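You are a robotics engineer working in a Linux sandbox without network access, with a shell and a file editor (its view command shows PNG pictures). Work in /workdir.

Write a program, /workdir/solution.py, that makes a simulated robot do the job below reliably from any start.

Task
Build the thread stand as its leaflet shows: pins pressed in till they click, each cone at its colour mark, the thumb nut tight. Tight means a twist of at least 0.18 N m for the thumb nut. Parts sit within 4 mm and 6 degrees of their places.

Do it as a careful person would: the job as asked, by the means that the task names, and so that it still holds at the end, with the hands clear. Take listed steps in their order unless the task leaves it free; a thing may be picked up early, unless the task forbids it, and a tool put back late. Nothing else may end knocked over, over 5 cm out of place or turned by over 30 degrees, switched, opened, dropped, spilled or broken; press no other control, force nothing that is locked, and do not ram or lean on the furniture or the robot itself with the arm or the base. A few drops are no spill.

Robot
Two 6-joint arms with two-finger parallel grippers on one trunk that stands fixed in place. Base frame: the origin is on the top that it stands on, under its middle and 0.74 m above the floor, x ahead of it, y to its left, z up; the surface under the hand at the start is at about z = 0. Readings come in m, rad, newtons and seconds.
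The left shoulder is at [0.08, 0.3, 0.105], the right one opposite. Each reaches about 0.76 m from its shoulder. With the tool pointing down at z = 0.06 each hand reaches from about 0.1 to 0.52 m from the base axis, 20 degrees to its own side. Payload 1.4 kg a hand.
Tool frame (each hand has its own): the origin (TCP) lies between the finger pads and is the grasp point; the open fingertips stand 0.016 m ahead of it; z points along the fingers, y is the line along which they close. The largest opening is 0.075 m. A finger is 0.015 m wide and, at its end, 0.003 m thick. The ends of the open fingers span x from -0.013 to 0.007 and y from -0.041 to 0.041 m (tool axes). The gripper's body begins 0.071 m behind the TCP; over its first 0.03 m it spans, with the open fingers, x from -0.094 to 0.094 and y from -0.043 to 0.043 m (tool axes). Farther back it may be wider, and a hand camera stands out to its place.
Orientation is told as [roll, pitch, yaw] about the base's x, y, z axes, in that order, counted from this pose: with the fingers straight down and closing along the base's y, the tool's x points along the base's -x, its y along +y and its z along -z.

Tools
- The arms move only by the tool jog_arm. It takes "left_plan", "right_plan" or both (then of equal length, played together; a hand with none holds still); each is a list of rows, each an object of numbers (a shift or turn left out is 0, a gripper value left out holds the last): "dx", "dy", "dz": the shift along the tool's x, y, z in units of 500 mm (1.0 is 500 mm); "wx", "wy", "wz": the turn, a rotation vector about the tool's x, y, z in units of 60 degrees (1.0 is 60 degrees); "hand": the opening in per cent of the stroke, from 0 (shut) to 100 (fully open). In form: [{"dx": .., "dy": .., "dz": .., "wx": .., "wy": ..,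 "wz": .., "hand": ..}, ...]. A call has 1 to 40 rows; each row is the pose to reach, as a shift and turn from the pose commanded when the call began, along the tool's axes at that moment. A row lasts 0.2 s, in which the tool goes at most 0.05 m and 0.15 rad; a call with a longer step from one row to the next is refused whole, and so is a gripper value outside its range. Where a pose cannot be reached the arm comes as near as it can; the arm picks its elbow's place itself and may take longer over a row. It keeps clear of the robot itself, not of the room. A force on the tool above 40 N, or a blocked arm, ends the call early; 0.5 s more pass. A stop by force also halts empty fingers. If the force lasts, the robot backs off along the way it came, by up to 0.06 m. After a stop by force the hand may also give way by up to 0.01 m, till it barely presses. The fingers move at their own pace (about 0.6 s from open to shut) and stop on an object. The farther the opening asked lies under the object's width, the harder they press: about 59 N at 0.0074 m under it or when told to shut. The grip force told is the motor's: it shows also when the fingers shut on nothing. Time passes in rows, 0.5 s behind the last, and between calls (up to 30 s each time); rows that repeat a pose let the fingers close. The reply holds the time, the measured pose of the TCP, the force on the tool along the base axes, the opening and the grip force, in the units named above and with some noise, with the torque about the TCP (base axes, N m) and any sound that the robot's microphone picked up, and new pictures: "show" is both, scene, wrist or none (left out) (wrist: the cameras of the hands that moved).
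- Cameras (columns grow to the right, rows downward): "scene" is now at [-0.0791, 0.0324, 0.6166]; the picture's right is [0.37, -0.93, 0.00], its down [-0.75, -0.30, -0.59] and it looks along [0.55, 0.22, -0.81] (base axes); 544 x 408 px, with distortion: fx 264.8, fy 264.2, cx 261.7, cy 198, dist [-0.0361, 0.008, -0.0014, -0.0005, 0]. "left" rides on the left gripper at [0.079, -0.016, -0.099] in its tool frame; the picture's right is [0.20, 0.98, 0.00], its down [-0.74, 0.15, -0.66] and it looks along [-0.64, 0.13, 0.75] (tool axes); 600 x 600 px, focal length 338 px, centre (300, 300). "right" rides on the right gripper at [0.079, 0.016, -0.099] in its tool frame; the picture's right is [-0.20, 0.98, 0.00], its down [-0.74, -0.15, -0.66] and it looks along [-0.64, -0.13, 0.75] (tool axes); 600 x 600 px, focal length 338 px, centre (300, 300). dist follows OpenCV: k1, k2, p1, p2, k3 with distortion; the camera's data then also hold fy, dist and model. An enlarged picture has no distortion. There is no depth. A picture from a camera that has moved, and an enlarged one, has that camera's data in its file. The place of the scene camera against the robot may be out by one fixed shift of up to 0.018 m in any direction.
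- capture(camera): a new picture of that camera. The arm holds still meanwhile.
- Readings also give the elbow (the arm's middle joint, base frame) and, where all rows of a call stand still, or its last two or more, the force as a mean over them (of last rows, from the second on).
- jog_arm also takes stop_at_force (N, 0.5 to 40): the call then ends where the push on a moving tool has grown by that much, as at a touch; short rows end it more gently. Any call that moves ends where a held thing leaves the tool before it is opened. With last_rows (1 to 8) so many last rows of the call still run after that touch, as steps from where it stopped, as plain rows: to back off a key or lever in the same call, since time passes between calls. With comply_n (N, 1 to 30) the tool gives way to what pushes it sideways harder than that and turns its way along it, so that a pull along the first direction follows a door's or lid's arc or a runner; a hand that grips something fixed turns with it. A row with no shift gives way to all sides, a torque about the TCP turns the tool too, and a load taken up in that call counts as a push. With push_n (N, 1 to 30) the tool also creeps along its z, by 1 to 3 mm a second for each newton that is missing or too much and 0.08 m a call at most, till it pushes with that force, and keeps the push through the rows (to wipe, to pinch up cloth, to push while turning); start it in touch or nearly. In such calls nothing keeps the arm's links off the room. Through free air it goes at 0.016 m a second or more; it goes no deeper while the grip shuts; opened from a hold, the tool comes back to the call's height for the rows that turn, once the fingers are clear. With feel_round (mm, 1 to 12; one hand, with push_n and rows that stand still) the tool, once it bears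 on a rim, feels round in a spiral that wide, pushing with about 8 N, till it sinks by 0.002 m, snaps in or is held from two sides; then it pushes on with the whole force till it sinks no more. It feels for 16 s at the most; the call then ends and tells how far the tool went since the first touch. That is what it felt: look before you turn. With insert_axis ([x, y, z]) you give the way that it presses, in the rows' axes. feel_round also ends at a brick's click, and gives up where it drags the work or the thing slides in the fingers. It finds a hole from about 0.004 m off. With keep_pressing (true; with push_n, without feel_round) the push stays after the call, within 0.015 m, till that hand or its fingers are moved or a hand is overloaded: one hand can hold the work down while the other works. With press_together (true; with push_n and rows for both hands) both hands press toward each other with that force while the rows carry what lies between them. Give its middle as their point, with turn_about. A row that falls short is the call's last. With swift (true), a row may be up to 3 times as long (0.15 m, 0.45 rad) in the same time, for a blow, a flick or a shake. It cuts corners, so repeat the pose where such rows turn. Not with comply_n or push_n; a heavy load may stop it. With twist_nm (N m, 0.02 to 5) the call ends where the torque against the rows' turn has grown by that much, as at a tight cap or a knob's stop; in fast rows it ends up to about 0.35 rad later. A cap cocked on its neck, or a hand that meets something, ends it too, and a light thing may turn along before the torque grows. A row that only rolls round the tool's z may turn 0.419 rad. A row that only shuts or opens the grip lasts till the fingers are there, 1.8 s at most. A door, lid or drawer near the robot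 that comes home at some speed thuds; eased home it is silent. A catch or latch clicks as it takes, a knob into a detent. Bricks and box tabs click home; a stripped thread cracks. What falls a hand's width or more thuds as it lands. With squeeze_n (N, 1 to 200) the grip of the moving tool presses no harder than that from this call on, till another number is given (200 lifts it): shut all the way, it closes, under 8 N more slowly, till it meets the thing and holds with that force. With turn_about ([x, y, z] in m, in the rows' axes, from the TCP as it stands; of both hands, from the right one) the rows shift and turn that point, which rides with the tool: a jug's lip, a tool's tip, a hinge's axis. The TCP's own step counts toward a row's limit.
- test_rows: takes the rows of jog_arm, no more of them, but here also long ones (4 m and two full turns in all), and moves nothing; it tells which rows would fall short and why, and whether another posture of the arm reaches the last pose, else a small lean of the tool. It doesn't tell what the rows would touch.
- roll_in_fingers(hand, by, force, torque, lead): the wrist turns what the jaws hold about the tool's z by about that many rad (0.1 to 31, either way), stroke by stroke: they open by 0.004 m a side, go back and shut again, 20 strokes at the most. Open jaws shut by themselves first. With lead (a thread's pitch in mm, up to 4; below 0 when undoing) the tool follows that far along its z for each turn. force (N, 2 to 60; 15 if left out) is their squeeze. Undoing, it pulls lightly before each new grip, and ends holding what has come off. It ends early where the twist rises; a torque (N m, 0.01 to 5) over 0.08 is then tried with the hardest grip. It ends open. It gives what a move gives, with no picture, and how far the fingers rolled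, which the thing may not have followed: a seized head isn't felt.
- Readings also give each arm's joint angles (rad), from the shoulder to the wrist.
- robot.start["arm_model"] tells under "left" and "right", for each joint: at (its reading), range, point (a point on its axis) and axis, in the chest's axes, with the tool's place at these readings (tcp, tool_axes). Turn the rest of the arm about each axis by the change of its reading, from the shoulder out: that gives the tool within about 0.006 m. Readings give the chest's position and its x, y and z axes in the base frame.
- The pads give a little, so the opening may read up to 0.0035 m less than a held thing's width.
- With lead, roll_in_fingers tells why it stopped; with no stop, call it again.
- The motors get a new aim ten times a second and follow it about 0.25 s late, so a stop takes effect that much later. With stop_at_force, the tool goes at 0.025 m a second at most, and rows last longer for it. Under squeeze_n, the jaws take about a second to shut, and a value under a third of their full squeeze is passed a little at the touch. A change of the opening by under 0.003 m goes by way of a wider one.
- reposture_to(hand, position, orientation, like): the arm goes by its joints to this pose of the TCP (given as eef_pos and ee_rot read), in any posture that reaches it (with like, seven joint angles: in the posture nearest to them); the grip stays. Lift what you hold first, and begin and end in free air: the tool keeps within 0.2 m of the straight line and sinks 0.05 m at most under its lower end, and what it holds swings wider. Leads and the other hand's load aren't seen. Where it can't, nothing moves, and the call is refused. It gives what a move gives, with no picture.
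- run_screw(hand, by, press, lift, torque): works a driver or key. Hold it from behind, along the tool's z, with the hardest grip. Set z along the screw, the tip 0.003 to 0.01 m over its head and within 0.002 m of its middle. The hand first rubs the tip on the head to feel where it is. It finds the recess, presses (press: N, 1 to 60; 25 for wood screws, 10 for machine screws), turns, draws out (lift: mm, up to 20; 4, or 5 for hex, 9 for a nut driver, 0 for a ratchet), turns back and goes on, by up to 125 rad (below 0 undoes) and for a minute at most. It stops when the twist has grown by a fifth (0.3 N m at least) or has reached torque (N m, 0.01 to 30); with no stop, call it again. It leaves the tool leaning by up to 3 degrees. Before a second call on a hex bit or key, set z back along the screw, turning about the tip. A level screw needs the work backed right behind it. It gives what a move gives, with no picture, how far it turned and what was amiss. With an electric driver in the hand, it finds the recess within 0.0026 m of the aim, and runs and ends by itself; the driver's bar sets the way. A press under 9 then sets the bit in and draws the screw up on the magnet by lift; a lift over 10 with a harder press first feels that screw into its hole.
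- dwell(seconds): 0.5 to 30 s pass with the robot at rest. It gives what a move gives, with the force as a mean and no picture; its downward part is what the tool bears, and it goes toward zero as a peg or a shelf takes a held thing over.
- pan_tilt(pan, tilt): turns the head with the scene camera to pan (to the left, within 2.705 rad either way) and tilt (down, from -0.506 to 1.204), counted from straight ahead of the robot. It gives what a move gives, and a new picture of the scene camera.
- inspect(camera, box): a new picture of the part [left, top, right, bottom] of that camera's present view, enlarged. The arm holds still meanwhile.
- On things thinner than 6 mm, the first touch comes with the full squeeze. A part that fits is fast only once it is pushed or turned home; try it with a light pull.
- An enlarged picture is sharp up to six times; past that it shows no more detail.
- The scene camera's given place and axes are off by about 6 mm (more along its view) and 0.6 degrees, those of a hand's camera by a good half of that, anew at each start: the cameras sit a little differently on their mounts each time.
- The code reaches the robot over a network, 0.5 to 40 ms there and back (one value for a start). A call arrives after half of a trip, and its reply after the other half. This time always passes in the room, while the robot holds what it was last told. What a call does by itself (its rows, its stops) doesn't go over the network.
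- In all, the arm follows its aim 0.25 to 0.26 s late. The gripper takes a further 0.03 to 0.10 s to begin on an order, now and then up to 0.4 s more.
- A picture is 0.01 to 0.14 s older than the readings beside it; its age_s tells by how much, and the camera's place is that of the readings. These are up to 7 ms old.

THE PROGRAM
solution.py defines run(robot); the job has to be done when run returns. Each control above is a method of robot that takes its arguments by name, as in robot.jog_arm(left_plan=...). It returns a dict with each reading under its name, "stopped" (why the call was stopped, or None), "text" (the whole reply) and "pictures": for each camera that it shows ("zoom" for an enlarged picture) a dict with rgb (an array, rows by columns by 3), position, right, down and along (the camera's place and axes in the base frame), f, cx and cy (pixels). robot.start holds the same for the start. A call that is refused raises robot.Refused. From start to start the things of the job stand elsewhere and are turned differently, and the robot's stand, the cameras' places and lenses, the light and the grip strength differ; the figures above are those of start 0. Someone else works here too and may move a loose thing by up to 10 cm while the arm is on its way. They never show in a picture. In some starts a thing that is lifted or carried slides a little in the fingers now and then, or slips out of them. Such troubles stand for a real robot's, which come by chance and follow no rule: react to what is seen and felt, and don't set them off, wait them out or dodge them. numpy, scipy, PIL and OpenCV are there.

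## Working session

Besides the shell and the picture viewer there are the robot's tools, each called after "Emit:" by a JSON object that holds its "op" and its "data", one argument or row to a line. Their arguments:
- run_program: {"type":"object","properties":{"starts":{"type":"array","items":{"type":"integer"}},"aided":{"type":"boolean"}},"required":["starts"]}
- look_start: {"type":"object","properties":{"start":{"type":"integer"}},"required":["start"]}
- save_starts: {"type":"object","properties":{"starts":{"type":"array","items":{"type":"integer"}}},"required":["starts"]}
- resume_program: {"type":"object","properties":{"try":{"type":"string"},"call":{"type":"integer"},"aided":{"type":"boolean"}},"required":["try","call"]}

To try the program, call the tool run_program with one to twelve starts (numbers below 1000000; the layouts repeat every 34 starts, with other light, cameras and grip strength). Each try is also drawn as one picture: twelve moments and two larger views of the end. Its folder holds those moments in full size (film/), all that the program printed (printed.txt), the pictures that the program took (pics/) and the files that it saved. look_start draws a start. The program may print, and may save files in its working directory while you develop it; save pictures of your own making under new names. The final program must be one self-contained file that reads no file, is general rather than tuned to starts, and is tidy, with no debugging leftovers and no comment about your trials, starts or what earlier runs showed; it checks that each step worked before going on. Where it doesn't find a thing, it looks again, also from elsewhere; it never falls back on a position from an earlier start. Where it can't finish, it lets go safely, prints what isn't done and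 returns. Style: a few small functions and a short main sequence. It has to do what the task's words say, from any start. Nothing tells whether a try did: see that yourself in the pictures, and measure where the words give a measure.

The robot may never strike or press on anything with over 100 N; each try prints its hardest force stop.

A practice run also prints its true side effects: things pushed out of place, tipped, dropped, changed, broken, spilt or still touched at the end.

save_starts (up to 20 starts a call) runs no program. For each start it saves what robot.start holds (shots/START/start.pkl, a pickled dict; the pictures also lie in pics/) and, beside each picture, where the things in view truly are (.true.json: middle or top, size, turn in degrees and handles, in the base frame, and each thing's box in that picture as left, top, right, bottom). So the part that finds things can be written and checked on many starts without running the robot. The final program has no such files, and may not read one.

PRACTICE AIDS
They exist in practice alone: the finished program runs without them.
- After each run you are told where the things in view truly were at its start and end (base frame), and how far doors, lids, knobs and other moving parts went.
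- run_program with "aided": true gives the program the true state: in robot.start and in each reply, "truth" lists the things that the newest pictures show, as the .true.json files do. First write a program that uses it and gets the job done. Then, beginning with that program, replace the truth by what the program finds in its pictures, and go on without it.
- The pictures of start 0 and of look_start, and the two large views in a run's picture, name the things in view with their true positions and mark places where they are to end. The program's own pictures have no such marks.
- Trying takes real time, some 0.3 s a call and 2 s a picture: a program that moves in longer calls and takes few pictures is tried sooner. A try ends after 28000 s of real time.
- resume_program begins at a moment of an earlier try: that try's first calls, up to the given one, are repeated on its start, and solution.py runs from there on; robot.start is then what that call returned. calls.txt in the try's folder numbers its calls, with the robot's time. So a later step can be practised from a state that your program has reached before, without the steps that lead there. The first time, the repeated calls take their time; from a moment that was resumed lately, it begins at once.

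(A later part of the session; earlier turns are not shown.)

```bash
cd /workdir && cat src/10_geometry.py src/20_solids.py src/25_parts.py
```

```text
"""Builds the thread stand: pins, dishes, holders, cones, mast, guide bar and thumb nut, in the leaflet's order.

The arms are soft and their readings are off, so every picture feeds one Kalman filter that holds the errors of
the arms and cameras together with the poses of the parts. Poses are 4 x 4 matrices; units are m, rad and N.
"""
from collections import namedtuple
from contextlib import suppress
from functools import cache, cached_property, lru_cache

import cv2
import numpy as np
from numpy.linalg import inv, norm
from scipy.optimize import linear_sum_assignment
from scipy.sparse.csgraph import dijkstra
from scipy.spatial.transform import Rotation

MM = 1e-3
DEG = np.pi / 180
UP = np.array([0.0, 0.0, 1.0])
DOWN = np.diag([-1.0, 1.0, -1.0])


class Failed(Exception):
    """A step did not work out."""


class Stopped(Failed):
    """A move ended early."""


# ---------------------------------------------------------------- geometry

def turn(axis, angle):
    """Rotation matrices about a coordinate axis, for one angle or many."""
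    angle = np.asarray(angle, float)
    i, j = (axis + 1) % 3, (axis + 2) % 3
    R = np.zeros(angle.shape + (3, 3))
    R[..., axis, axis] = 1
    R[..., i, i] = R[..., j, j] = np.cos(angle)
    R[..., j, i] = np.sin(angle)
    R[..., i, j] = -np.sin(angle)
    return R


def pose(p=(0, 0, 0), R=np.eye(3)):
    p = np.asarray(p, float)
    T = np.zeros(np.broadcast_shapes(p.shape[:-1], R.shape[:-2]) + (4, 4))
    T[..., :3, :3], T[..., :3, 3], T[..., 3, 3] = R, p, 1
    return T


def spin(angle):
    return pose(R=turn(2, angle))


def shifted(T, shift):
    return pose(T[..., :3, 3] + shift, T[..., :3, :3])


def nudge(x):
    """The pose for a six-vector of shift and rotation vector."""
    x = np.asarray(x, float)
    R = Rotation.from_rotvec(x[..., 3:].reshape(-1, 3)).as_matrix()
    return pose(x[..., :3], R.reshape(x.shape[:-1] + (3, 3)))


def six(T):
    """The six-vector of a pose; undoes nudge."""
    w = Rotation.from_matrix(T[..., :3, :3].reshape(-1, 3, 3)).as_rotvec()
    return np.concatenate([T[..., :3, 3], w.reshape(T.shape[:-2] + (3,))], -1)


def carry(T, points):
    """Points (N x 3) taken through one pose or many."""
    return np.asarray(points, float) @ np.swapaxes(T[..., :3, :3], -1, -2) + T[..., None, :3, 3]


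def point(T, p):
    return T[..., :3, :3] @ np.asarray(p, float) + T[..., :3, 3]


def unit(v):
    return v / np.maximum(norm(v, axis=-1, keepdims=True), 1e-12)


def wrap(angle, period=2 * np.pi):
    return (angle + period / 2) % period - period / 2


def heading(v):
    return np.arctan2(v[..., 1], v[..., 0])


def tilt(T):
    return np.arccos(np.clip(T[..., 2, 2], -1, 1))


def between(A, B, shares):
    """Poses on the straight way from A to B."""
    return A @ nudge(np.outer(shares, six(inv(A) @ B)))


@cache
def ring(count):
    angles = np.arange(count) * 2 * np.pi / count
    return np.c_[np.cos(angles), np.sin(angles), np.zeros(count)]


# ---------------------------------------------------------------- the arm's make

SIDE = {"left": 1, "right": -1}
OTHER = {"left": "right", "right": "left"}
UPPER_ARM, FOREARM, WRIST, TOOL = 0.264, np.array([0.245, 0, 0.06]), 0.074, np.array([0.044, 0, 0.1663])
LOWEST = np.array([-2.58, -1.535, 0.45, -1.535, -1.40, -2.059])
HIGHEST = np.array([2.58, 2.059, 3.054, 1.535, 1.40, 2.059])
STROKE = 0.075


def shoulder(hand):
    return np.array([0.06, 0.3 * SIDE[hand], 0.105])


def chain(hand, q):
    """Tool pose, joint places and joint axes for joint angles (..., 6)."""
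    q = np.asarray(q, float)
    R0 = turn(2, q[..., 0])
    R1 = R0 @ turn(1, q[..., 1])
    R2 = R1 @ turn(1, q[..., 2] - np.pi / 2)
    R3 = R2 @ turn(1, q[..., 3] - np.pi / 2)
    R = R3 @ turn(0, q[..., 4]) @ DOWN @ turn(2, q[..., 5])
    p1 = shoulder(hand) + 0.02 * R0[..., 0]
    p2 = p1 + UPPER_ARM * R1[..., 2]
    p3 = p2 + R2 @ FOREARM
    p4 = p3 - WRIST * R3[..., 2]
    places = np.stack([p1 - 0.02 * R0[..., 0], p1, p2, p3, p4, p4], -2)
    axes = np.stack([R0[..., 2], R0[..., 1], R0[..., 1], R0[..., 1], R3[..., 0], R[..., 2]], -2)
    return pose(p4 + R @ TOOL, R), places, axes


def forward(hand, q):
    return chain(hand, q)[0]


def jacobian(hand, q):
    T, places, axes = chain(hand, q)
    return np.vstack([np.cross(axes, T[:3, 3] - places).T, axes.T])


def inverse(hand, T):
    """Joint angles for tool poses; a pose out of reach gives an elbow angle outside its range."""
    R = T[..., :3, :3]
    w = T[..., :3, 3] - R @ TOOL - shoulder(hand)
    swing = heading(w)
    local = turn(2, -swing) @ R
    sway = np.arcsin(np.clip(local[..., 1, 2], -1, 1))
    pitch = np.arctan2(-local[..., 0, 2], -local[..., 2, 2])
    roll = heading((np.swapaxes(turn(1, pitch) @ turn(0, sway) @ DOWN, -1, -2) @ local)[..., 0])
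    out = np.hypot(w[..., 0], w[..., 1]) - 0.02 + WRIST * np.sin(pitch)
    high = w[..., 2] + WRIST * np.cos(pitch)
    fore = norm(FOREARM)
    bend = np.arccos(np.clip((out ** 2 + high ** 2 - UPPER_ARM ** 2 - fore ** 2) / (2 * UPPER_ARM * fore), -1, 1))
    lift = np.arctan2(out, high) - np.arctan2(fore * np.sin(bend), UPPER_ARM + fore * np.cos(bend))
    elbow = bend + np.arctan2(FOREARM[2], FOREARM[0])
    return np.stack([swing, lift, elbow, pitch + np.pi - lift - elbow, sway, roll], -1)


def leeway(q):
    """How far the joints are from the ends of their ranges, and the wrist from the arm's upright axis."""
    a, b, c = np.moveaxis(np.cumsum(q[..., 1:4], -1), -1, 0)
    out = 0.02 + UPPER_ARM * np.sin(a) + FOREARM[0] * np.sin(b) - FOREARM[2] * np.cos(b) + WRIST * np.sin(c)
    return np.minimum(np.minimum(q - LOWEST, HIGHEST - q).min(-1), (out - 0.07) * 6)


def weight_torques(T, places, axes):
    """Rough torques of the arm's own weight about its joints."""
    middles = np.concatenate([(places[..., 1:5, :] + places[..., 2:6, :]) / 2,
                              point(T, [-0.03, 0, -0.09])[..., None, :]], -2)
    weights = np.triu(np.ones((6, 5)), -1) * [12.7, 9.8, 4.4, 3.4, 6.9]
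    levers = weights @ middles - weights.sum(1)[:, None] * places
    return (np.cross(levers, -UP) * axes).sum(-1)


def finger_balls():
    """Balls (x, y, z, radius) that fill the finger on the +y side of the shut gripper."""
    balls = []
    for z, thick, back, count in ((14.3, 3.4, -7, 3), (8, 5, -12, 3), (0, 7, -20, 4), (-10, 9, -29, 4),
                                  (-22, 13, -39, 4), (-36, 19, -52, 4), (-52, 26, -70, 4), (-66, 30, -97, 5)):
        balls += [(x, thick / 2, z, thick / 2) for x in np.linspace(8 - thick * 0.45, back + thick * 0.45, count)]
    return np.array(balls) * MM


FINGER_BALLS = finger_balls()
BODY_BALLS = np.array([(x, y, -81, 14) for x in (-84, -64, -44, -24, -4) for y in (-33, -11, 11, 33)]
                      + [(-44, 0, -115, 33), (-44, 0, -145, 33), (-84, 0, -103, 20)]) * MM
CAMERA_BALLS = np.array([(0, 5, -124, 11), (20, 8, -121, 11), (40, 11, -119, 11), (60, 14, -116, 11),
                         (87, 17, -110, 23)]) * MM
LINK_RADII = np.array([48, 48, 48, 48, 62, 44, 40, 40, 40, 40, 46, 42, 48]) * MM


def hand_balls(hand, width):
    finger = FINGER_BALLS + [0, width / 2, 0, 0]
    return np.vstack([finger, finger * [1, -1, 1, 1], BODY_BALLS, CAMERA_BALLS * [1, -SIDE[hand], 1, 1]])


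def arm_balls(hand, q, width, load=None):
    """Centres (..., N, 3) and radii of balls that fill the links, then the hand, then its load."""
    T, places, axes = chain(hand, q)
    p1, p2, p3, p4 = (places[..., k, :] for k in (1, 2, 3, 4))
    links = [p1 + (p2 - p1) * share for share in (0.1, 0.32, 0.55, 0.78, 1)]
    links += [p2 + (p3 - p2) * share for share in (0.22, 0.38, 0.54, 0.7, 0.85, 1)]
    links += [p4, p4 + 0.066 * axes[..., 4, :]]
    local = hand_balls(hand, width)
    if load is not None:
        local = np.vstack([local, load])
    return np.concatenate([np.stack(links, -2), carry(T, local[:, :3])], -2), np.r_[LINK_RADII, local[:, 3]]


# ---------------------------------------------------------------- solids, each as 14 planes that face outward

def frustum(z0, r0, z1, r1):
    normals = unit(ring(12) + UP * (r0 - r1) / (z1 - z0))
    sides = np.c_[normals, -(normals * (ring(12) * r0 + UP * z0)).sum(1) * MM]
    return np.vstack([sides, [0, 0, 1, -z1 * MM], [0, 0, -1, z0 * MM]])


def wrapped(corners, normals):
    normals = unit(np.resize(np.array(normals, float), (14, 3)))
    return np.c_[normals, -(normals @ np.transpose(corners)).max(1) * MM]


def block(xs, ys, zs):
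    return wrapped([(x, y, z) for x in xs for y in ys for z in zs], np.vstack([ring(8), ring(4) + UP, UP, -UP]))


def placed(solids, T):
    return np.asarray(solids) @ inv(T)


def swollen(solids, margin):
    return np.asarray(solids) - [0, 0, 0, margin]


def batches(points):
    """Points (..., 3) as the columns of a few matrices that are small enough to save memory."""
    return np.array_split(points.reshape(-1, 3).T.astype("f4"), points.size // 3000 + 1, axis=1)


def distance(points, solids):
    """Distance of points (..., 3) from the nearest solid, below zero inside."""
    planes = solids.transpose(1, 0, 2).reshape(-1, 4).astype("f4")
    depths = (planes[:, :3] @ batch + planes[:, 3:] for batch in batches(points))
    return np.concatenate([each.reshape(14, len(solids), -1).max(0).min(0) for each in depths]).reshape(points.shape[:-1])


def hidden(eye, points, solids, grown=0.0):
    """Which points lie behind a solid as seen from the eye."""
    at_eye, behind = (solids[..., :3] @ eye + solids[..., 3] - grown)[..., None].astype("f4"), []
    for rays in batches(points - eye):
        rate = solids[..., :3].astype("f4") @ rays + 1e-12
        near = ~((at_eye[..., 0] > 0) & ((at_eye + rate).min(2, initial=1) > 0)).any(1)
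        share = -at_eye[near] / rate[near]
        enter = np.where(rate[near] < 0, share, 0).max(1)
        leave = np.where(rate[near] > 0, share, 1).min(1)
        behind.append((np.maximum(enter, 0) < np.minimum(leave, 1)).any(0))
    return np.concatenate(behind)


def sight_gap(eye, points, centres, radii):
    """By how much the lines of sight to points (N x 3) clear balls (..., M, 3)."""
    rays = points - eye
    along = np.clip((centres - eye) @ unit(rays).T, 0, norm(rays, axis=1))
    square = ((centres - eye) ** 2).sum(-1)[..., None] - 2 * along * ((centres - eye) @ unit(rays).T) + along ** 2
    return (np.sqrt(np.maximum(square, 0)) - radii[:, None]).min(-2)


def hand_solids(width):
    """The fingers and the gripper's body in the tool frame."""
    corners = np.array([(7, 0, 16), (7, 3, 16), (-6, 0, 16), (-6, 3, 16), (9, 0, -68), (9, 27, -68),
                        (-84, 0, -68), (-84, 34, -68)]) + [0, width / 2 / MM, 0]
    normals = np.array([(1, 0, 0.024), (0, -1, 0), (0, 1, 0.286), (0.07, 1, 0.286), (-1, 0, 0.93), UP, -UP])
    return np.array([wrapped(corners * [1, side, 1], normals * [1, side, 1]) for side in (1, -1)]
                    + [block((-97, 9), (-48, 48), (-170, -62))])


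# ---------------------------------------------------------------- the parts' make (lengths in the tables are mm)

# How the inside of an edge differs from its outside: weights on log red, log green, log blue and saturation.
DARK, LIGHT, VIVID, ANY = (-.33, -.33, -.33, 0), (.33, .33, .33, 0), (0, 0, 0, .6), (0, 0, 0, 0)
BRASS, WOOD = (.1, -.2, -.6, 0), (.5, 0, -.6, 0)
THREAD = {"yellow": (.3, .3, -.6, .1), "green": (-.5, .5, 0, .1), "red": (.6, -.6, 0, .1), "blue": (-.5, -.1, .6, .1)}

BASE_TOP, SOCKET_TOP, RACK_TOP, BOARD_TOP = 0.018, 0.035, 0.016, 0.012
HOLES = (-0.13, -0.052, 0.052, 0.13)
MARK_Y = -0.051
RACK_PINS = [(0.035, y, 0.004) for y in (0.05, 0, -0.05, -0.1)]
RACK_MAST, RACK_BAR = (0.11, -0.085, 0.004), (0, 0.102, 0.024)


def edge(points, along, inward, shade):
    """Rows of edge points: place, direction along the edge, direction to its inside, and the shade."""
    rows = np.empty((len(points), 13))
    rows[:, :3], rows[:, 3:6], rows[:, 6:9], rows[:, 9:] = points * MM, along, inward, shade
    return rows


def line_edge(a, b, inward, shade, count):
    return edge(a + np.outer((np.arange(count) + 0.5) / max(count, 1), np.subtract(b, a)), unit(np.subtract(b, a)), inward, shade)


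def circle_edge(centre, radius, shade, count, inward=-1, upward=0):
    return edge(centre + radius * ring(count), ring(count)[:, (1, 0, 2)] * (-1, 1, 0), inward * ring(count) + upward * UP, shade)


def bore(eye, radius, height, count, least_slope=0.25):
    """The end of a dark bore along the axis that faces the eye."""
    end = UP * height * (eye[2] > 0)
    return circle_edge(end, radius, DARK, count * (abs(unit(eye - end * MM)[2]) > least_slope))


def oblong_edge(centre, half_x, half_y, shade, count_x, count_y, corner=0):
    rows = []
    for s in (1, -1):
        rows.append(line_edge(np.add(centre, (corner - half_x, s * half_y, 0)),
                              np.add(centre, (half_x - corner, s * half_y, 0)), (0, -s, 0), shade, count_x))
        rows.append(line_edge(np.add(centre, (s * half_x, corner - half_y, 0)),
                              np.add(centre, (s * half_x, half_y - corner, 0)), (-s, 0, 0), shade, count_y))
    return np.vstack(rows)


def turned_outline(eye, profile, shade, step, count=24):
    """Outline of a convex turned body, whose profile lists (z, radius), as seen from the eye."""
    eye = eye / MM
    full = np.array([(profile[0][0], 0)] + list(profile) + [(profile[-1][0], 0)], float)
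    slopes = unit(np.diff(full, axis=0))
    facing = [dz * (ring(count) @ eye - r) - dr * (eye[2] - z) > 0 for (z, r), (dz, dr) in zip(full, slopes)]
    rows = []
    for k, (z, r) in enumerate(profile):
        dz, dr = slopes[k] + slopes[k + 1]
        rows.append(circle_edge(UP * z, r, shade, count, -dz, dr)[facing[k] != facing[k + 1]])
    for (z0, r0), (z1, r1), (dz, dr) in zip(profile, profile[1:], slopes[1:]):
        cosine = (r0 + dr / dz * (eye[2] - z0)) / max(norm(eye[:2]), 1e-6)
        if abs(cosine) < 1:
            for side in (1, -1):
                out = turn(2, heading(eye) + side * np.arccos(cosine))[:, 0]
                rows.append(line_edge(out * r0 + UP * z0, out * r1 + UP * z1, -out, shade, int((z1 - z0) / step) + 1))
    return np.vstack(rows)


def block_outline(eye, centre, half, shade, counts, creases=False):
    """Outline of a block as seen from the eye, if asked with the creases between the faces that show."""
    rows, axes = [], np.diag(half).astype(float)
    for k in range(3):
        for a in (axes[k - 1], -axes[k - 1]):
            for b in (axes[k - 2], -axes[k - 2]):
                middle = centre + a + b
                least, most = np.sort(unit(np.array([a, b])) @ unit(eye / MM - middle))
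                if least <= 0 < most or creases and least > 0.13:
                    rows.append(line_edge(middle - axes[k], middle + axes[k], -unit(a) - unit(b), shade, counts[k]))
    return np.vstack(rows)


def finger_edges(width):
    """Outline of the open fingers in the tool frame, as their own camera sees it."""
    corners = np.array([(7.4, 11.4, -25.4), (7.4, 7.8, -17.4), (6.8, 5.9, -9.4), (6.7, 2.9, 8.6), (6.9, 1.9, 13),
                        (6.4, 1.2, 14.4), (5.3, -0.25, 14.9), (-4.7, -0.3, 14.9), (-12.1, -0.3, 6.6),
                        (-19, -0.3, -1.4), (-32.8, 0.6, -17.4), (-54, 1.9, -41.4)]) + [0, width / 2 / MM, 0]
    inward = np.repeat([(0, -1, 0), (-1, 0, -1), (0, 1, 0)], [4, 2, 5], axis=0)
    return np.vstack([line_edge(a * side, b * side, to * side, DARK, int(2 + norm(a - b) / 5))
                      for side in ([1, 1, 1], [1, -1, 1]) for a, b, to in zip(corners, corners[1:], inward)])


def base_edges(eye, colour):
    rows = [oblong_edge((0, 0, 35), 8.2, 6.2, DARK, 4, 3)]
    for x in np.array(HOLES) / MM:
        rows += [circle_edge((x, 0, 18), 6.2, DARK, 16), oblong_edge((x, MARK_Y / MM, 18), 20, 10, VIVID, 7, 4)]
    rim = oblong_edge((0, -8, 18), 165, 60, DARK, 20, 6, corner=14)
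    return rows + [rim[((eye - rim[:, :3]) * rim[:, 6:9]).sum(1) > 0.02]]


def rack_edges(eye, colour):
    return [block_outline(eye, (0, 0, 8), (145, 125, 8), WOOD, (30, 26, 0))] + [
        circle_edge((x / MM, y / MM, 16), 6.3, DARK, 10) for x, y, _ in RACK_PINS]


def board_edges(eye, colour):
    return [block_outline(eye, (0, 0, 6), (130, 125, 6), WOOD, (26, 26, 0))]


def pin_edges(eye, colour):
    return [turned_outline(eye, [(0, 5), (1, 6), (12, 6)], DARK, 1.5, 40),
            turned_outline(eye, [(12, 4), (88, 4), (96, 2)], ANY, 3, 0)]


def dish_edges(eye, colour):
    count = 56 * (eye[2] - 0.013 > 0.15 * norm(eye))
    return [turned_outline(eye, [(0, 29), (13, 29)], ANY, 4, 40), bore(eye, 4.6, 3.5, 16, 0.45),
            circle_edge(UP * 13, 29, LIGHT, count), circle_edge(UP * 13, 26.5, LIGHT, count, 1)]


def holder_edges(eye, colour):
    return [turned_outline(eye, [(0, 17.5), (10.5, 17.4), (40, 11.8)], DARK, 2, 56), bore(eye, 4.55, 40, 24)]


def cone_edges(eye, colour):
    rows = [turned_outline(eye, [(6, 22), (9.5, 24.5), (97.5, 18.8), (103, 14)], THREAD[colour], 3, 36),
            circle_edge(UP * 103, 14, THREAD[colour], 20, 1, -1),
            turned_outline(eye, [(0, 24.5), (2.5, 24.5)], ANY, 4, 32),
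            turned_outline(eye, [(100, 14.2), (110, 13.5)], ANY, 4, 20)]
    if eye[2] - 0.11 > 0.1 * norm(eye):
        rows.append(circle_edge(UP * 110, 11, DARK, 20))
    if eye[2] < -0.1 * norm(eye):
        rows.append(circle_edge(UP * 0, 18, DARK, 28))
    return rows


def mast_edges(eye, colour):
    return [block_outline(eye, (0, 0, 102.5), (8, 6, 102.5), ANY, (8, 6, 34), creases=True),
            block_outline(eye, (0, 0, 208.5), (5, 5, 3.5), ANY, (0, 0, 4)),
            turned_outline(eye, [(212, 3), (223.5, 3), (225, 2)], ANY, 2, 16)]


def bar_edges(eye, colour):
    face, count = 8 * (eye[2] > 0), int(abs(eye[2]) > 0.2 * norm(eye))
    rows = [block_outline(eye, (0, 0, 4), (136, 9, 4), ANY, (40, 0, 0), creases=True),
            oblong_edge(UP * face, 5.4, 5.4, DARK, 3 * count, 4 * count)]
    return rows + [circle_edge((x / MM, 0, face), 6, LIGHT, 12 * count) for x in HOLES]


def nut_edges(eye, colour):
    shade = BRASS if abs(unit(eye)[2]) > 0.35 else ANY
    wheel, collar = (turned_outline(eye, [(low, r), (high, r)], shade, 2, 4 * round(r)) for low, high, r in ((5, 15, 13.8), (0, 5, 7)))
    return [wheel, collar[collar[:, 2] < 0.004], bore(eye, 3.2, 15, 24)]


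def column(heights, radii):
    return [(0, 0, z, r) for z, r in np.broadcast(heights, radii)]


# For each kind: its edges, the solids that hold it and balls (x, y, z, radius) that fill it.
KINDS = {
    "base": (base_edges, [block((-165, 165), (-68, 52), (0, 18)), block((-15, 15), (-14, 14), (18, 35))],
             [(x, -8, 10, 60) for x in (-120, 0, 120)]),
    "rack": (rack_edges, [block((-145, 145), (-125, 125), (0, 16))]
             + [block((x - 6, x + 6), (84, 120), (16, 24)) for x in (-90, 90)], column(8, 180)),
    "board": (board_edges, [block((-130, 130), (-125, 125), (0, 12))], column(6, 160)),
    "pin": (pin_edges, [frustum(0, 6, 12, 6), frustum(12, 4, 96, 4)], column(np.linspace(6, 91, 11), 5)),
    "dish": (dish_edges, [frustum(0, 29, 13, 29)], [(x, y, 6.5, 6.5) for x, y, _ in 23 * ring(16)]),
    "holder": (holder_edges, [frustum(0, 17.5, 10, 17.4), frustum(10, 17.4, 40, 11.8)], [(x, y, 7, 7) for x, y, _ in 11 * ring(8)] + column(28, 14)),
    "cone": (cone_edges, [frustum(0, 25, 98, 18.8), frustum(98, 14.4, 110, 13.6)],
             [(x, y, 9, 9) for x, y, _ in 17 * ring(8)] + column([26, 46, 65, 82, 97], [24, 23, 21.5, 20, 17])),
    "mast": (mast_edges, [block((-8, 8), (-6, 6), (0, 205)), frustum(205, 3, 225, 3)],
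             column(np.linspace(9, 217, 17), 9)),
    "bar": (bar_edges, [block((-142, 142), (-9, 9), (0, 8))],
            [(x, y, 4, 5) for x in np.linspace(-138, 138, 21) for y in (-5, 5)]),
    "nut": (nut_edges, [frustum(5, 14, 15, 14)], [(x, y, 7.5, 7.5) for x, y, _ in 7 * ring(6)]),
}


class Part:
    """A thing of the job. Its pose is kept in the frame of its parent: the room (None), a hand or another part."""

    def __init__(self, kind, colour=None):
        self.kind, self.colour = kind, colour
        self.name = f"{colour} {kind}" if colour else kind
        self.solids = np.array(KINDS[kind][1])
        self.balls = np.array(KINDS[kind][2], float) * MM
        self.middle = (self.balls[:, :3].min(0) + self.balls[:, :3].max(0)) / 2
        self.size = (norm(self.balls[:, :3] - self.middle, axis=1) + self.balls[:, 3]).max()
        self.parent, self.anchor, self.astray, self.fitted = None, np.eye(4), False, False

    def edges(self, eye):
        """The edge rows that the part doesn't hide itself, for an eye given in the part's frame."""
        rows = np.vstack(KINDS[self.kind][0](eye, self.colour))
        if self.kind == "dish":
            return rows
        return rows[~hidden(eye, rows[:, :3] + 0.003 * unit(eye - rows[:, :3]), self.solids, -0.001)]
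```

```bash
cd /workdir && cat src/30_belief.py src/35_vision.py src/40_world.py
```

```text
# ---------------------------------------------------------------- what is known, and how well

LOCAL_ERROR = np.array([2.5, 1.5, 1.5, 2.5, 3, 2.5]) * 1e-3
HEAD_ERROR = np.array([0.3, 0.3, 0.3, 1.5, 1.5, 1.5]) * 1e-3
HOME = np.array([0, 0.43, 1.33, 1.38, 0, 0])


def spread(sigmas, frame=np.eye(4)):
    """Covariance of a pose error whose sigmas (mm and degrees) are given in another frame."""
    R = frame[:3, :3]
    lever = np.cross(frame[:3, 3], R.T).T
    A = np.block([[R, lever], [np.zeros((3, 3)), R]]) * sigmas * np.repeat([MM, DEG], 3)
    return A @ A.T


def in_series(matrix, other):
    """The inverse of (the inverse of a matrix, plus another); it works for singular matrices too."""
    return np.linalg.solve(np.eye(len(matrix)) + matrix @ other, matrix)


class Belief:
    """Kalman filter over six-vectors: the errors of the arms, of the cameras and of the parts' poses."""

    def __init__(self):
        self.x, self.P, self.slots = np.zeros(0), np.zeros((0, 0)), {}
        self.last_seen_from = {}
        for hand in SIDE:
            self.reset((hand, "zero"), np.diag([.008, .008, .008, .07, .05, .05]) ** 2)
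            self.reset((hand, "sag"), np.diag([1e-5, 5e-4, .001, .003, .008, .005]) ** 2, [0, 7e-4, .0012, .005, .012, 0])
            self.reset((hand, "foot"), spread([2, 2, 2.5, 0.4, 0.5, 0.3]), [0, 0, 0, 0, -0.01, 0])
            self.reset((hand, "local"), np.diag(LOCAL_ERROR) ** 2)
            self.reset((hand, "mount"), spread([2.5, 2.5, 5, 0.25, 0.25, 0.25]))
        self.reset(("scene", "shift"), spread([11, 11, 11, 0.01, 0.01, 0.01]))
        self.reset(("scene", "mount"), spread([4, 4, 8, 0.5, 0.5, 0.5]))
        self.reset(("scene", "local"), np.diag(HEAD_ERROR) ** 2)

    def __getitem__(self, key):
        return self.x[self.slots[key]]

    def reset(self, key, covariance, mean=0):
        if key not in self.slots:
            self.slots[key] = len(self.x) + np.arange(6)
            self.x, self.P = np.pad(self.x, (0, 6)), np.pad(self.P, (0, 6))
        self.fade(key, 0, covariance)
        self.x[self.slots[key]] = mean

    def fade(self, key, kept, covariance):
        """Keeps only a share of what is known about a six-vector and adds new doubt."""
        at = self.slots[key]
        self.x[at] *= kept
        self.P[:, at] *= kept
        self.P[at] *= np.reshape(kept, (-1, 1))
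        self.P[np.ix_(at, at)] += covariance

    def doubt(self, part, sigmas, frame=np.eye(4)):
        self.fade(part, 1, spread(sigmas, frame))

    def put(self, part, anchor, sigmas, parent=None, frame=np.eye(4)):
        part.parent, part.anchor = parent, anchor
        self.reset(part, spread(sigmas, frame))

    def rebase(self, part):
        """Takes a part's estimated error into its anchor."""
        at, move = self.slots[part], nudge(self[part])
        back = np.kron(np.eye(2), move[:3, :3].T)
        part.anchor, self.x[at] = part.anchor @ move, 0
        self.P[at] = back @ self.P[at]
        self.P[:, at] = self.P[:, at] @ back.T

    def moved_to(self, camera, state):
        """An arm or the head has moved, so a share of its small local error is new."""
        step = abs(state - self.last_seen_from.get(camera, state))
        if camera not in self.last_seen_from or step.max() > 0.0025:
            self.last_seen_from[camera] = state
            kept = 0 if camera == "scene" else np.exp(-(step + 0.005) / 0.1)
            sigmas = HEAD_ERROR if camera == "scene" else LOCAL_ERROR
            self.fade((camera, "local"), kept, np.diag(sigmas ** 2 * (1 - kept ** 2)))

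    def joint_error(self, hand, q):
        return self[hand, "zero"] + self[hand, "sag"] * weight_torques(*chain(hand, q)) + self[hand, "local"]

    def footing(self, hand):
        """Where the arm's foot truly stands, against where its readings put it."""
        error = nudge(self[hand, "foot"])
        at_home = forward(hand, [HOME, HOME + self.joint_error(hand, HOME) - self[hand, "local"]])[:, :3, 3]
        return shifted(error, at_home[0] - error[:3, :3] @ at_home[1])

    def tool(self, hand, q):
        """True tool poses for motor angles."""
        return self.footing(hand) @ forward(hand, q + self.joint_error(hand, q))

    def motors(self, hand, T):
        """Motor angles for true tool poses."""
        true = inverse(hand, inv(self.footing(hand)) @ T)
        return true - self.joint_error(hand, true - self[hand, "zero"])

    def own(self, part):
        """The part's pose in its parent's frame."""
        return part.anchor @ nudge(self[part])

    def where(self, part, joints):
        if part.parent is None:
            return self.own(part)
        if part.parent in SIDE:
            return self.tool(part.parent, joints[part.parent]) @ self.own(part)
        return self.where(part.parent, joints) @ self.own(part)

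    def camera(self, view):
        if view.name == "scene":
            return nudge(self["scene", "shift"]) @ view.told @ nudge(self["scene", "mount"] + self["scene", "local"])
        return self.tool(view.name, view.joints[view.name]) @ view.mount @ nudge(self[view.name, "mount"])

    def concerning(self, owner):
        """Indices of all that bears on the pose of a part, a hand or a camera."""
        if owner is None:
            return []
        if isinstance(owner, Part):
            return list(self.slots[owner]) + self.concerning(owner.parent)
        return [i for key, at in self.slots.items() if isinstance(key, tuple) and key[0] == owner for i in at]

    def linearise(self, predict, *owners):
        """A predicted pose and how it changes, in its own frame, with the state."""
        T, H = predict(), np.zeros((6, len(self.x)))
        at = sorted({i for owner in owners for i in self.concerning(owner)})
        nearby = []
        for i in at:
            self.x[i] += 1e-6
            nearby.append(predict())
            self.x[i] -= 1e-6
        H[:, at] = six(inv(T) @ np.array(nearby)).T / 1e-6
        return T, H

    def update(self, H, error, information):
        """Takes in a measured pose error with its information matrix."""
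        cross = self.P @ H.T
        gain = cross @ in_series(information, H @ cross)
        self.x += gain @ error
        self.P -= gain @ cross.T
        self.P = (self.P + self.P.T) / 2


# ---------------------------------------------------------------- measuring in pictures

Fit = namedtuple("Fit", "error information share pose count")


def told_pose(picture):
    left, _, right = np.linalg.svd(np.transpose([picture["right"], picture["down"], picture["along"]]))
    return pose(picture["position"], left @ right)


def sample(image, pixels):
    """Values of an image between its pixels."""
    flat = (pixels.reshape(-1, 2) - 0.5).astype("f4")
    grid = np.pad(flat, ((0, 1024 - len(flat) % 1024), (0, 0))).reshape(-1, 1024, 2)
    values = cv2.remap(image, grid, None, cv2.INTER_LINEAR, borderMode=cv2.BORDER_REPLICATE)
    return values.reshape((-1,) + image.shape[2:])[:len(flat)].reshape(pixels.shape[:-1] + image.shape[2:])


class View:
    """A picture without distortion, with the state of the robot when it was taken."""

    def __init__(self, name, picture, joints, widths, mount=None):
        self.name, self.rgb, self.told, self.mount = name, picture["rgb"], told_pose(picture), mount
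        self.f, self.centre = picture["f"], np.array([picture["cx"], picture["cy"]])
        self.size = np.array(self.rgb.shape[1::-1])
        self.joints, self.widths = dict(joints), dict(widths)
        self.unclaimed = np.full(self.rgb.shape[:2], 99, "f4")
        if name in SIDE:
            self.joints[name] = inverse(name, self.told @ inv(mount))

    @cached_property
    def hsv(self):
        """Hue, saturation and brightness, with the pale table as white."""
        smooth = cv2.GaussianBlur(self.rgb.astype("f4"), (0, 0), 1) + 1
        some = smooth[::6, ::6].reshape(-1, 3)
        pale = some[(some.min(1) > 0.7 * some.max(1)) & (some[:, 1] > 0.55 * np.percentile(some[:, 1], 95))]
        return cv2.cvtColor(smooth / np.median(pale if len(pale) > 100 else some[:, 1:2], axis=0), cv2.COLOR_RGB2HSV)

    def pixels(self, points):
        """Pixels of points given in the camera's frame."""
        return points[..., :2] / np.maximum(points[..., 2:], 1e-3) * self.f + self.centre

    def shows(self, pixels, border=3):
        return ((pixels > border) & (pixels < self.size - border)).all(-1)

    def at(self, image, pixels):
        columns, rows = np.clip(pixels, 0, self.size - 1).astype(int).T
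        return image[rows, columns]

    def colours(self, pixels):
        return self.at(self.hsv, pixels)

    def claim(self, T, rows):
        """Marks the edges of a thing as explained, so that no other is fitted to them; keeps the distance from them."""
        free = np.ones(self.rgb.shape[:2], "u1")
        ends = np.stack([self.pixels(carry(T, rows[:, :3] + way * rows[:, 3:6])) for way in (-0.002, 0.002)], 1)
        cv2.polylines(free, ends.astype("i4"), False, 0)
        self.unclaimed = np.minimum(self.unclaimed, cv2.distanceTransform(free, cv2.DIST_L2, 3))

    def tones(self, blur=0.7):
        """Log red, green and blue and the saturation, after a blur."""
        return self.blurred_tones(0.7 * 1.4 ** round(np.log(blur / 0.7) / np.log(1.4)))

    @lru_cache(maxsize=10)
    def blurred_tones(self, blur):
        logs = np.log(cv2.GaussianBlur(self.rgb.astype("f4"), (0, 0), blur) + 15)
        return np.dstack([logs, np.ptp(logs, axis=2)])


def traced(view, T, rows):
    """Pixels of edge points and their unit normals, which point to the edges' inside."""
    pixels, along, inward = (view.pixels(carry(T, rows[:, :3] + 1e-4 * d)) for d in (0, rows[:, 3:6], rows[:, 6:9]))
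    normals = unit(along - pixels)[..., ::-1] * [1, -1]
    return pixels, normals * np.where(((inward - pixels) * normals).sum(-1, keepdims=True) < 0, -1, 1)


def contrast(view, pixels, normals, shades, reach):
    """How much (0 to 1) the places pixels[i, :] look like edge i, and the tones inside and outside."""
    across = (reach * normals[:, None]).astype("f4")
    inside, outside = (sample(view.tones(0.7 * reach), pixels + side * across) for side in (1, -1))
    step, unsigned = inside - outside, ~shades.any(1)
    strength = np.maximum((step @ shades[:, :, None].astype("f4"))[..., 0], 0)
    strength[unsigned] = 0.45 * norm(step[unsigned, :, :3], axis=-1)
    strength *= sample(view.unclaimed, pixels) > 0.7 + 0.7 * reach
    return strength / (strength + 0.06), inside, outside


def pixel_rates(view, T, points):
    """Change of the points' pixels with the six-vector of the pose error."""
    moved = view.pixels(carry(T @ nudge(np.eye(6) * 1e-6), points))
    return np.moveaxis(moved - view.pixels(carry(T, points)), 0, -1) / 1e-6


def edge_scores(view, rows, normals, poses, reach):
    """How well the edges lie on the picture's, for each of many poses."""
    pixels = view.pixels(carry(poses, rows[:, :3])).swapaxes(0, 1).astype("f4")
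    looks = contrast(view, pixels, normals, rows[:, 9:], reach)[0]
    return np.where(view.shows(pixels), looks, 0.2).mean(0)


def rough_fit(view, rows, T, covariance, effort):
    """Tries many likely pose errors, from coarse to fine, and gives the one whose edges match best."""
    rows = rows[np.unique(np.linspace(0, len(rows) - 1, 100).astype(int))]
    normals = traced(view, T, rows)[1]
    root = np.linalg.cholesky(covariance)
    rates = np.einsum("ni,nij->nj", normals, pixel_rates(view, T, rows[:, :3]))
    _, sigmas, axes = np.linalg.svd(rates @ root / np.sqrt(len(rows)), full_matrices=False)
    step = 1.5
    while np.maximum(5 * sigmas / step, 1).prod() > effort:
        step *= 1.15
    random = np.random.default_rng(0)
    tries = 1.25 * random.normal(size=(int(100 + 2.5 * np.maximum(5 * sigmas / step, 1).prod()), 6))
    while True:
        scores = edge_scores(view, rows, normals, T @ nudge(tries @ axes @ root.T), max(1.2, 0.9 * step))
        best = tries[np.argsort(0.004 * (tries ** 2).sum(1) - scores)[:effort // 50]]
        if step < 1.2:
            return root @ axes.T @ best[0]
        children = np.repeat(best, 16, axis=0) + random.normal(size=(16 * len(best), 6)) * np.minimum(0.45 * step / sigmas, 0.4)
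        tries, step = np.vstack([best, children]), 0.65 * step


def nearest_edges(view, pixels, normals, shades, reach, grain):
    """For each edge point, how far along its normal the picture's edge lies and how clear it is."""
    steps = np.linspace(-reach, reach, 2 * int(min(reach * 2, 24)) + 1)
    looks, inside, outside = contrast(view, pixels[:, None] + steps[:, None] * normals[:, None], normals, shades, grain)
    steep = norm(np.exp(inside[..., :3]) - np.exp(outside[..., :3]), axis=-1)
    peaks = (steep[:, 1:-1] >= steep[:, :-2]) & (steep[:, 1:-1] > steep[:, 2:])
    merit = looks[:, 1:-1] * peaks
    best, each = (merit * np.exp(-0.7 * (steps[1:-1] / reach) ** 2)).argmax(1), np.arange(len(pixels))
    before, at, after = (steep[each, best + k] for k in range(3))
    fraction = np.clip(0.5 * (after - before) / np.maximum(2 * at - before - after, 1e-6), -1, 1)
    return steps[best + 1] + fraction * (steps[1] - steps[0]), merit[each, best]


def vagueness(rows):
    """By how many mm edges may be off; those without a known shade are mostly rounded and shiny."""
    return np.where(rows[:, 9:].any(1), 0.06, 0.25)


def fit_edges(view, edges_at, T, covariance, effort=1200):
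    """Fits a thing's edges, expected at T in the camera's frame, to a picture.

    Gives the pose error, its information matrix and the share of the edges that were found; None if too few show.
    """
    rows = edges_at(T)
    if len(rows) < 10:
        return None
    covariance = covariance + 1e-12 * np.eye(6)
    error = rough_fit(view, rows, T, covariance, effort)
    per_mm = view.f * MM / np.median(carry(T, rows[:, :3])[:, 2])
    grain, swell = np.clip(0.2 * per_mm, 1, 1.6), 0.0
    prior = np.pad(inv(covariance), (0, 1))
    prior[6, 6] = 1 / (0.3 ** 2 + (1.3 * vagueness(rows).mean() * per_mm) ** 2)
    for count, reach in enumerate(grain * np.array([6, 5, 4, 3, 3, 3])):
        now = T @ nudge(error)
        rows = edges_at(now) if count in (0, 3) else rows
        if len(rows) < 10:
            return None
        pixels, normals = traced(view, now, rows)
        offsets, clear = nearest_edges(view, pixels, normals, rows[:, 9:], reach, grain)
        A = np.c_[np.einsum("ni,nij->nj", normals, pixel_rates(view, now, rows[:, :3])), np.ones(len(rows))]
        sigma = np.hypot(0.3, vagueness(rows) * per_mm) * np.sqrt(1 + len(rows) / 25)
        aim, state = offsets + A[:, :6] @ error, np.r_[error, swell]
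        for _ in range(3):
            weights = np.clip(2.5 * clear - 0.4, 0, 1) / (1 + ((aim - A @ state) / (0.4 * reach)) ** 2) ** 2 / sigma ** 2
            information, pull = A.T * weights @ A, A.T * weights @ aim
            state = np.linalg.solve(information + prior, pull)
        error, swell = state[:6], state[6]
    share = np.mean((clear > 0.25) & (abs(aim - A @ state) < 1.1 * grain))
    tied = information[6, :6] / (information + prior)[6, 6]
    information, pull = information[:6, :6] - np.outer(tied, information[6, :6]), pull[:6] - tied * pull[6]
    return Fit(np.linalg.lstsq(information, pull, rcond=1e-9)[0], information, share, T @ nudge(error), len(rows))


# ---------------------------------------------------------------- the work place as the robot knows it

SHELF = block((430, 1500), (-1500, 1500), (590, 900))
POLE = [frustum(0, 62, 25, 55), block((-110, 35), (-45, 45), (0, 480)), placed(frustum(480, 90, 720, 90), pose((-0.09, 0, 0)))]
LEAFLET = wrapped([(160, 80, 0), (160, 600, 0), (355, 80, 270), (355, 600, 270), (400, 80, 0)],
                  [(-1, 0, 0.72), (0, 1, 0), (0, -1, 0), UP, -UP, (1, 0, 0)])
FEET = {hand: [placed(frustum(0, 42, 75, 42), pose(shoulder(hand) * [1, 1, 0])),
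               placed(frustum(75, 56, 138, 52), pose(shoulder(hand) * [1, 1, 0])),
               placed(block((-37, 37), (-101, 101), (0, 8)), pose(shoulder(hand) * [1, 1, 0]))] for hand in SIDE}
PLINTHS = [placed(block((-37, 37), (-101, 101), (0, 72)), pose(shoulder(hand) * [1, 1, 0])) for hand in SIDE]
# What the robot's own guard keeps each arm out of.
GUARDED = {hand: np.vstack([swollen(PLINTHS + FEET[hand], 0.01), swollen(FEET[OTHER[hand]], 0.028)]) for hand in SIDE}
CELL = 0.004
GRID = np.moveaxis(np.mgrid[0.02:0.62:CELL, -0.95:0.95:CELL, 0:1][..., 0], 0, -1)


def read_pose(reply, hand):
    return pose(reply[hand + "_eef_pos"], Rotation.from_euler("xyz", reply[hand + "_ee_rot"]).as_matrix() @ DOWN)


class World:
    """The robot's readings, the parts that have been found, and the pictures that tell where they are."""

    def __init__(self, robot):
        self.robot, self.belief = robot, Belief()
        self.kit = [Part(kind) for kind in ("base", "rack", "board", "mast", "bar")] + [Part("cone", colour) for colour in THREAD]
        self.kit += [Part(kind) for kind in ("holder", "dish", "pin") for _ in HOLES] + [Part("nut")]
        self.base, self.parts, self.seats, self.joints, self.widths = self.kit[0], [], [], {}, {}
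        self.random, self.troubles = np.random.default_rng(0), 0
        self.colours, self.clues = None, {}
        self.covered, self.bare = np.zeros((2, *GRID.shape[:2]), bool)
        self.heaps = np.zeros(GRID.shape[:2], "f4")
        self.note(robot.start)
        self.pictures = dict(robot.start["pictures"])
        self.mounts = {hand: inv(read_pose(robot.start, hand)) @ told_pose(self.pictures[hand]) for hand in SIDE}
        self.arms = {hand: Arm(self, hand) for hand in SIDE}

    def note(self, reply):
        self.just_seen = {}
        for hand in SIDE:
            self.joints[hand] = inverse(hand, read_pose(reply, hand))
            self.widths[hand] = reply[hand + "_grip_width"]
        return reply

    def where(self, part):
        return self.belief.where(part, self.joints)

    def middle(self, part):
        return point(self.where(part), part.middle)

    def tool(self, hand):
        return self.belief.tool(hand, self.joints[hand])

    def all(self, kind):
        return [part for part in self.parts if part.kind == kind]

    def add(self, part, anchor, sigmas, parent=None):
        """Enters a part anew, with the doubt (mm and degrees, along the parent's axes) about its middle."""
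        self.belief.put(part, anchor, sigmas, parent, pose(part.middle, anchor[:3, :3].T))
        part.astray = part.fitted = False
        if part not in self.parts:
            self.parts.append(part)
        return part

    def lose(self, part):
        if part in self.parts:
            self.parts.remove(part)

    def solids(self, *but):
        """The furniture, the arms' feet, the leaflet and the parts, but for some parts and hands."""
        feet = [solid for hand in SIDE if hand not in but for solid in FEET[hand]]
        leaflet = [placed(LEAFLET, self.where(rack)) for rack in self.all("rack")]
        parts = [placed(part.solids, self.where(part)) for part in self.parts if part not in but]
        return np.concatenate([[SHELF] + POLE + feet + leaflet] + parts)

    def heap_height(self, places):
        """How high other things are taken to lie on the table at some places; lower after repeated trouble."""
        heights = sample(self.heaps, (places - GRID[0, 0])[..., 1::-1] / CELL + 0.5)
        return np.maximum(heights - 0.011 * self.troubles, 0)

    def view(self, name, picture):
        return View(name, picture, self.joints, self.widths, self.mounts.get(name))

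    def in_sight(self, view, *but):
        """A test that tells which points of the room a view shows."""
        camera = self.belief.camera(view)
        hands = [placed(hand_solids(view.widths[hand]), self.belief.tool(hand, view.joints[hand])) for hand in SIDE]
        solids = np.concatenate([self.solids(*but)[1 + len(POLE):]] + hands)
        arms = [self.balls(hand, view.joints[hand]) for hand in SIDE if hand != view.name]
        bulky = np.r_[:len(LINK_RADII), -len(CAMERA_BALLS):0]

        def test(points):
            eye = camera[:3, 3]
            seen = view.shows(view.pixels(carry(inv(camera), points)))
            seen[seen] = ~hidden(eye, points[seen] + 0.003 * unit(eye - points[seen]), solids, 0.0006)
            for centres, radii in arms:
                seen[seen] = sight_gap(eye, points[seen], centres[bulky], 0.85 * radii[bulky]) > 0
            return seen
        return test

    def balls(self, hand, q, width=None, load=None):
        """Balls that fill an arm where it truly is at these motor angles."""
        width = self.widths[hand] if width is None else width
        centres, radii = arm_balls(hand, q + self.belief.joint_error(hand, q), width, load)
        return carry(self.belief.footing(hand), centres), radii

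    def take_in(self, view, predict, owner, edges_at, least_share, floor, stray=None):
        """Fits edges to a view and, if enough of them are found, lets the filter take in the result.

        With stray, the covariance of a move that the owner may have made, a clearly better fit farther off wins,
        unless a good view since the last move of an arm has ruled that out.
        """
        self.belief.moved_to(view.name, view.joints.get(view.name, view.told[:3, 3]))
        T, H = self.belief.linearise(predict, view.name, owner)
        covariance = H @ self.belief.P @ H.T + floor
        fit = fit_edges(view, edges_at, T, covariance)
        if fit is None:
            return None
        if stray is not None:
            own, known = H[:, self.belief.slots[owner]], self.just_seen.get(owner, np.zeros((6, 6)))
            stray = in_series(stray, known)
            effort = 1200 if fit.share > 0.62 else 5000
            wide = fit.share < 0.92 and fit_edges(view, edges_at, T, covariance + own @ stray @ own.T, effort)
            if wide and wide.share > max(fit.share, least_share) + max(0.08, 4 / wide.count):
                self.belief.fade(owner, 1, stray)
                fit = wide
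            if fit.share > 0.7:
                self.just_seen[owner] = known + own.T @ in_series(fit.information, covariance) @ own
        if fit.share > 0.7:
            view.claim(fit.pose, edges_at(fit.pose))
        if fit.share >= least_share:
            self.belief.update(H, fit.error, in_series(fit.information, floor))
        return fit.share

    def measure(self, view, part, stray=None, least_share=0.5):
        """Measures a part in a view. Gives the share of its edges that were found, or None if it is out of sight."""
        self.belief.rebase(part)
        in_sight, expected = self.in_sight(view, part), self.belief.where(part, view.joints)

        def edges_at(T):
            rows = part.edges(inv(T)[:3, 3])
            return rows[in_sight(carry(expected, rows[:, :3])) & view.shows(view.pixels(carry(T, rows[:, :3])))]

        floor = spread([0.15, 0.15, 0.15, 0.1, 0.1, 10 if part.kind == "mast" else 0.1], pose(part.middle))
        return self.take_in(view, lambda: inv(self.belief.camera(view)) @ self.belief.where(part, view.joints), part,
                            edges_at, least_share, floor, stray)

    def measure_fingers(self, view):
        """The open fingers show how the camera sits on its hand."""
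        return self.take_in(view, lambda: inv(view.mount @ nudge(self.belief[view.name, "mount"])), None,
                            lambda T: finger_edges(view.widths[view.name]), 0.65, spread([0.9, 0.5, 0.9, 0.4, 0.4, 0.4]))

    def camera(self, name):
        if name in SIDE:
            return self.tool(name) @ self.mounts[name] @ nudge(self.belief[name, "mount"])
        return self.belief.camera(self.view(name, self.pictures[name]))

    def turn_head(self, place):
        way = place - self.camera("scene")[:3, 3]
        slope = np.clip(np.arctan2(-way[2], norm(way[:2])), 0.3, 1.15)
        self.pictures["scene"] = self.robot.pan_tilt(pan=float(heading(way)), tilt=float(slope))["pictures"]["scene"]

    def look(self, name, place=None, radius=0.07):
        """A new view of a camera: its whole picture, or an enlarged one of what lies round a place."""
        if place is None:
            return self.view(name, self.robot.capture(camera=name)["pictures"][name])
        if name == "scene" and unit(point(inv(self.camera(name)), place))[2] < np.cos(0.35):
            self.turn_head(place)
        whole, local = self.view(name, self.pictures[name]), point(inv(self.camera(name)), place)
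        half = whole.size / 2 * np.clip(2 * whole.f * radius / max(local[2], 0.01) / whole.size[1], 1 / 6, 1)
        middle = np.clip(whole.pixels(local), half, whole.size - half)
        box = np.r_[middle - half, middle + half].round().astype(int).tolist()
        return self.view(name, self.robot.inspect(camera=name, box=box)["pictures"]["zoom"])
```

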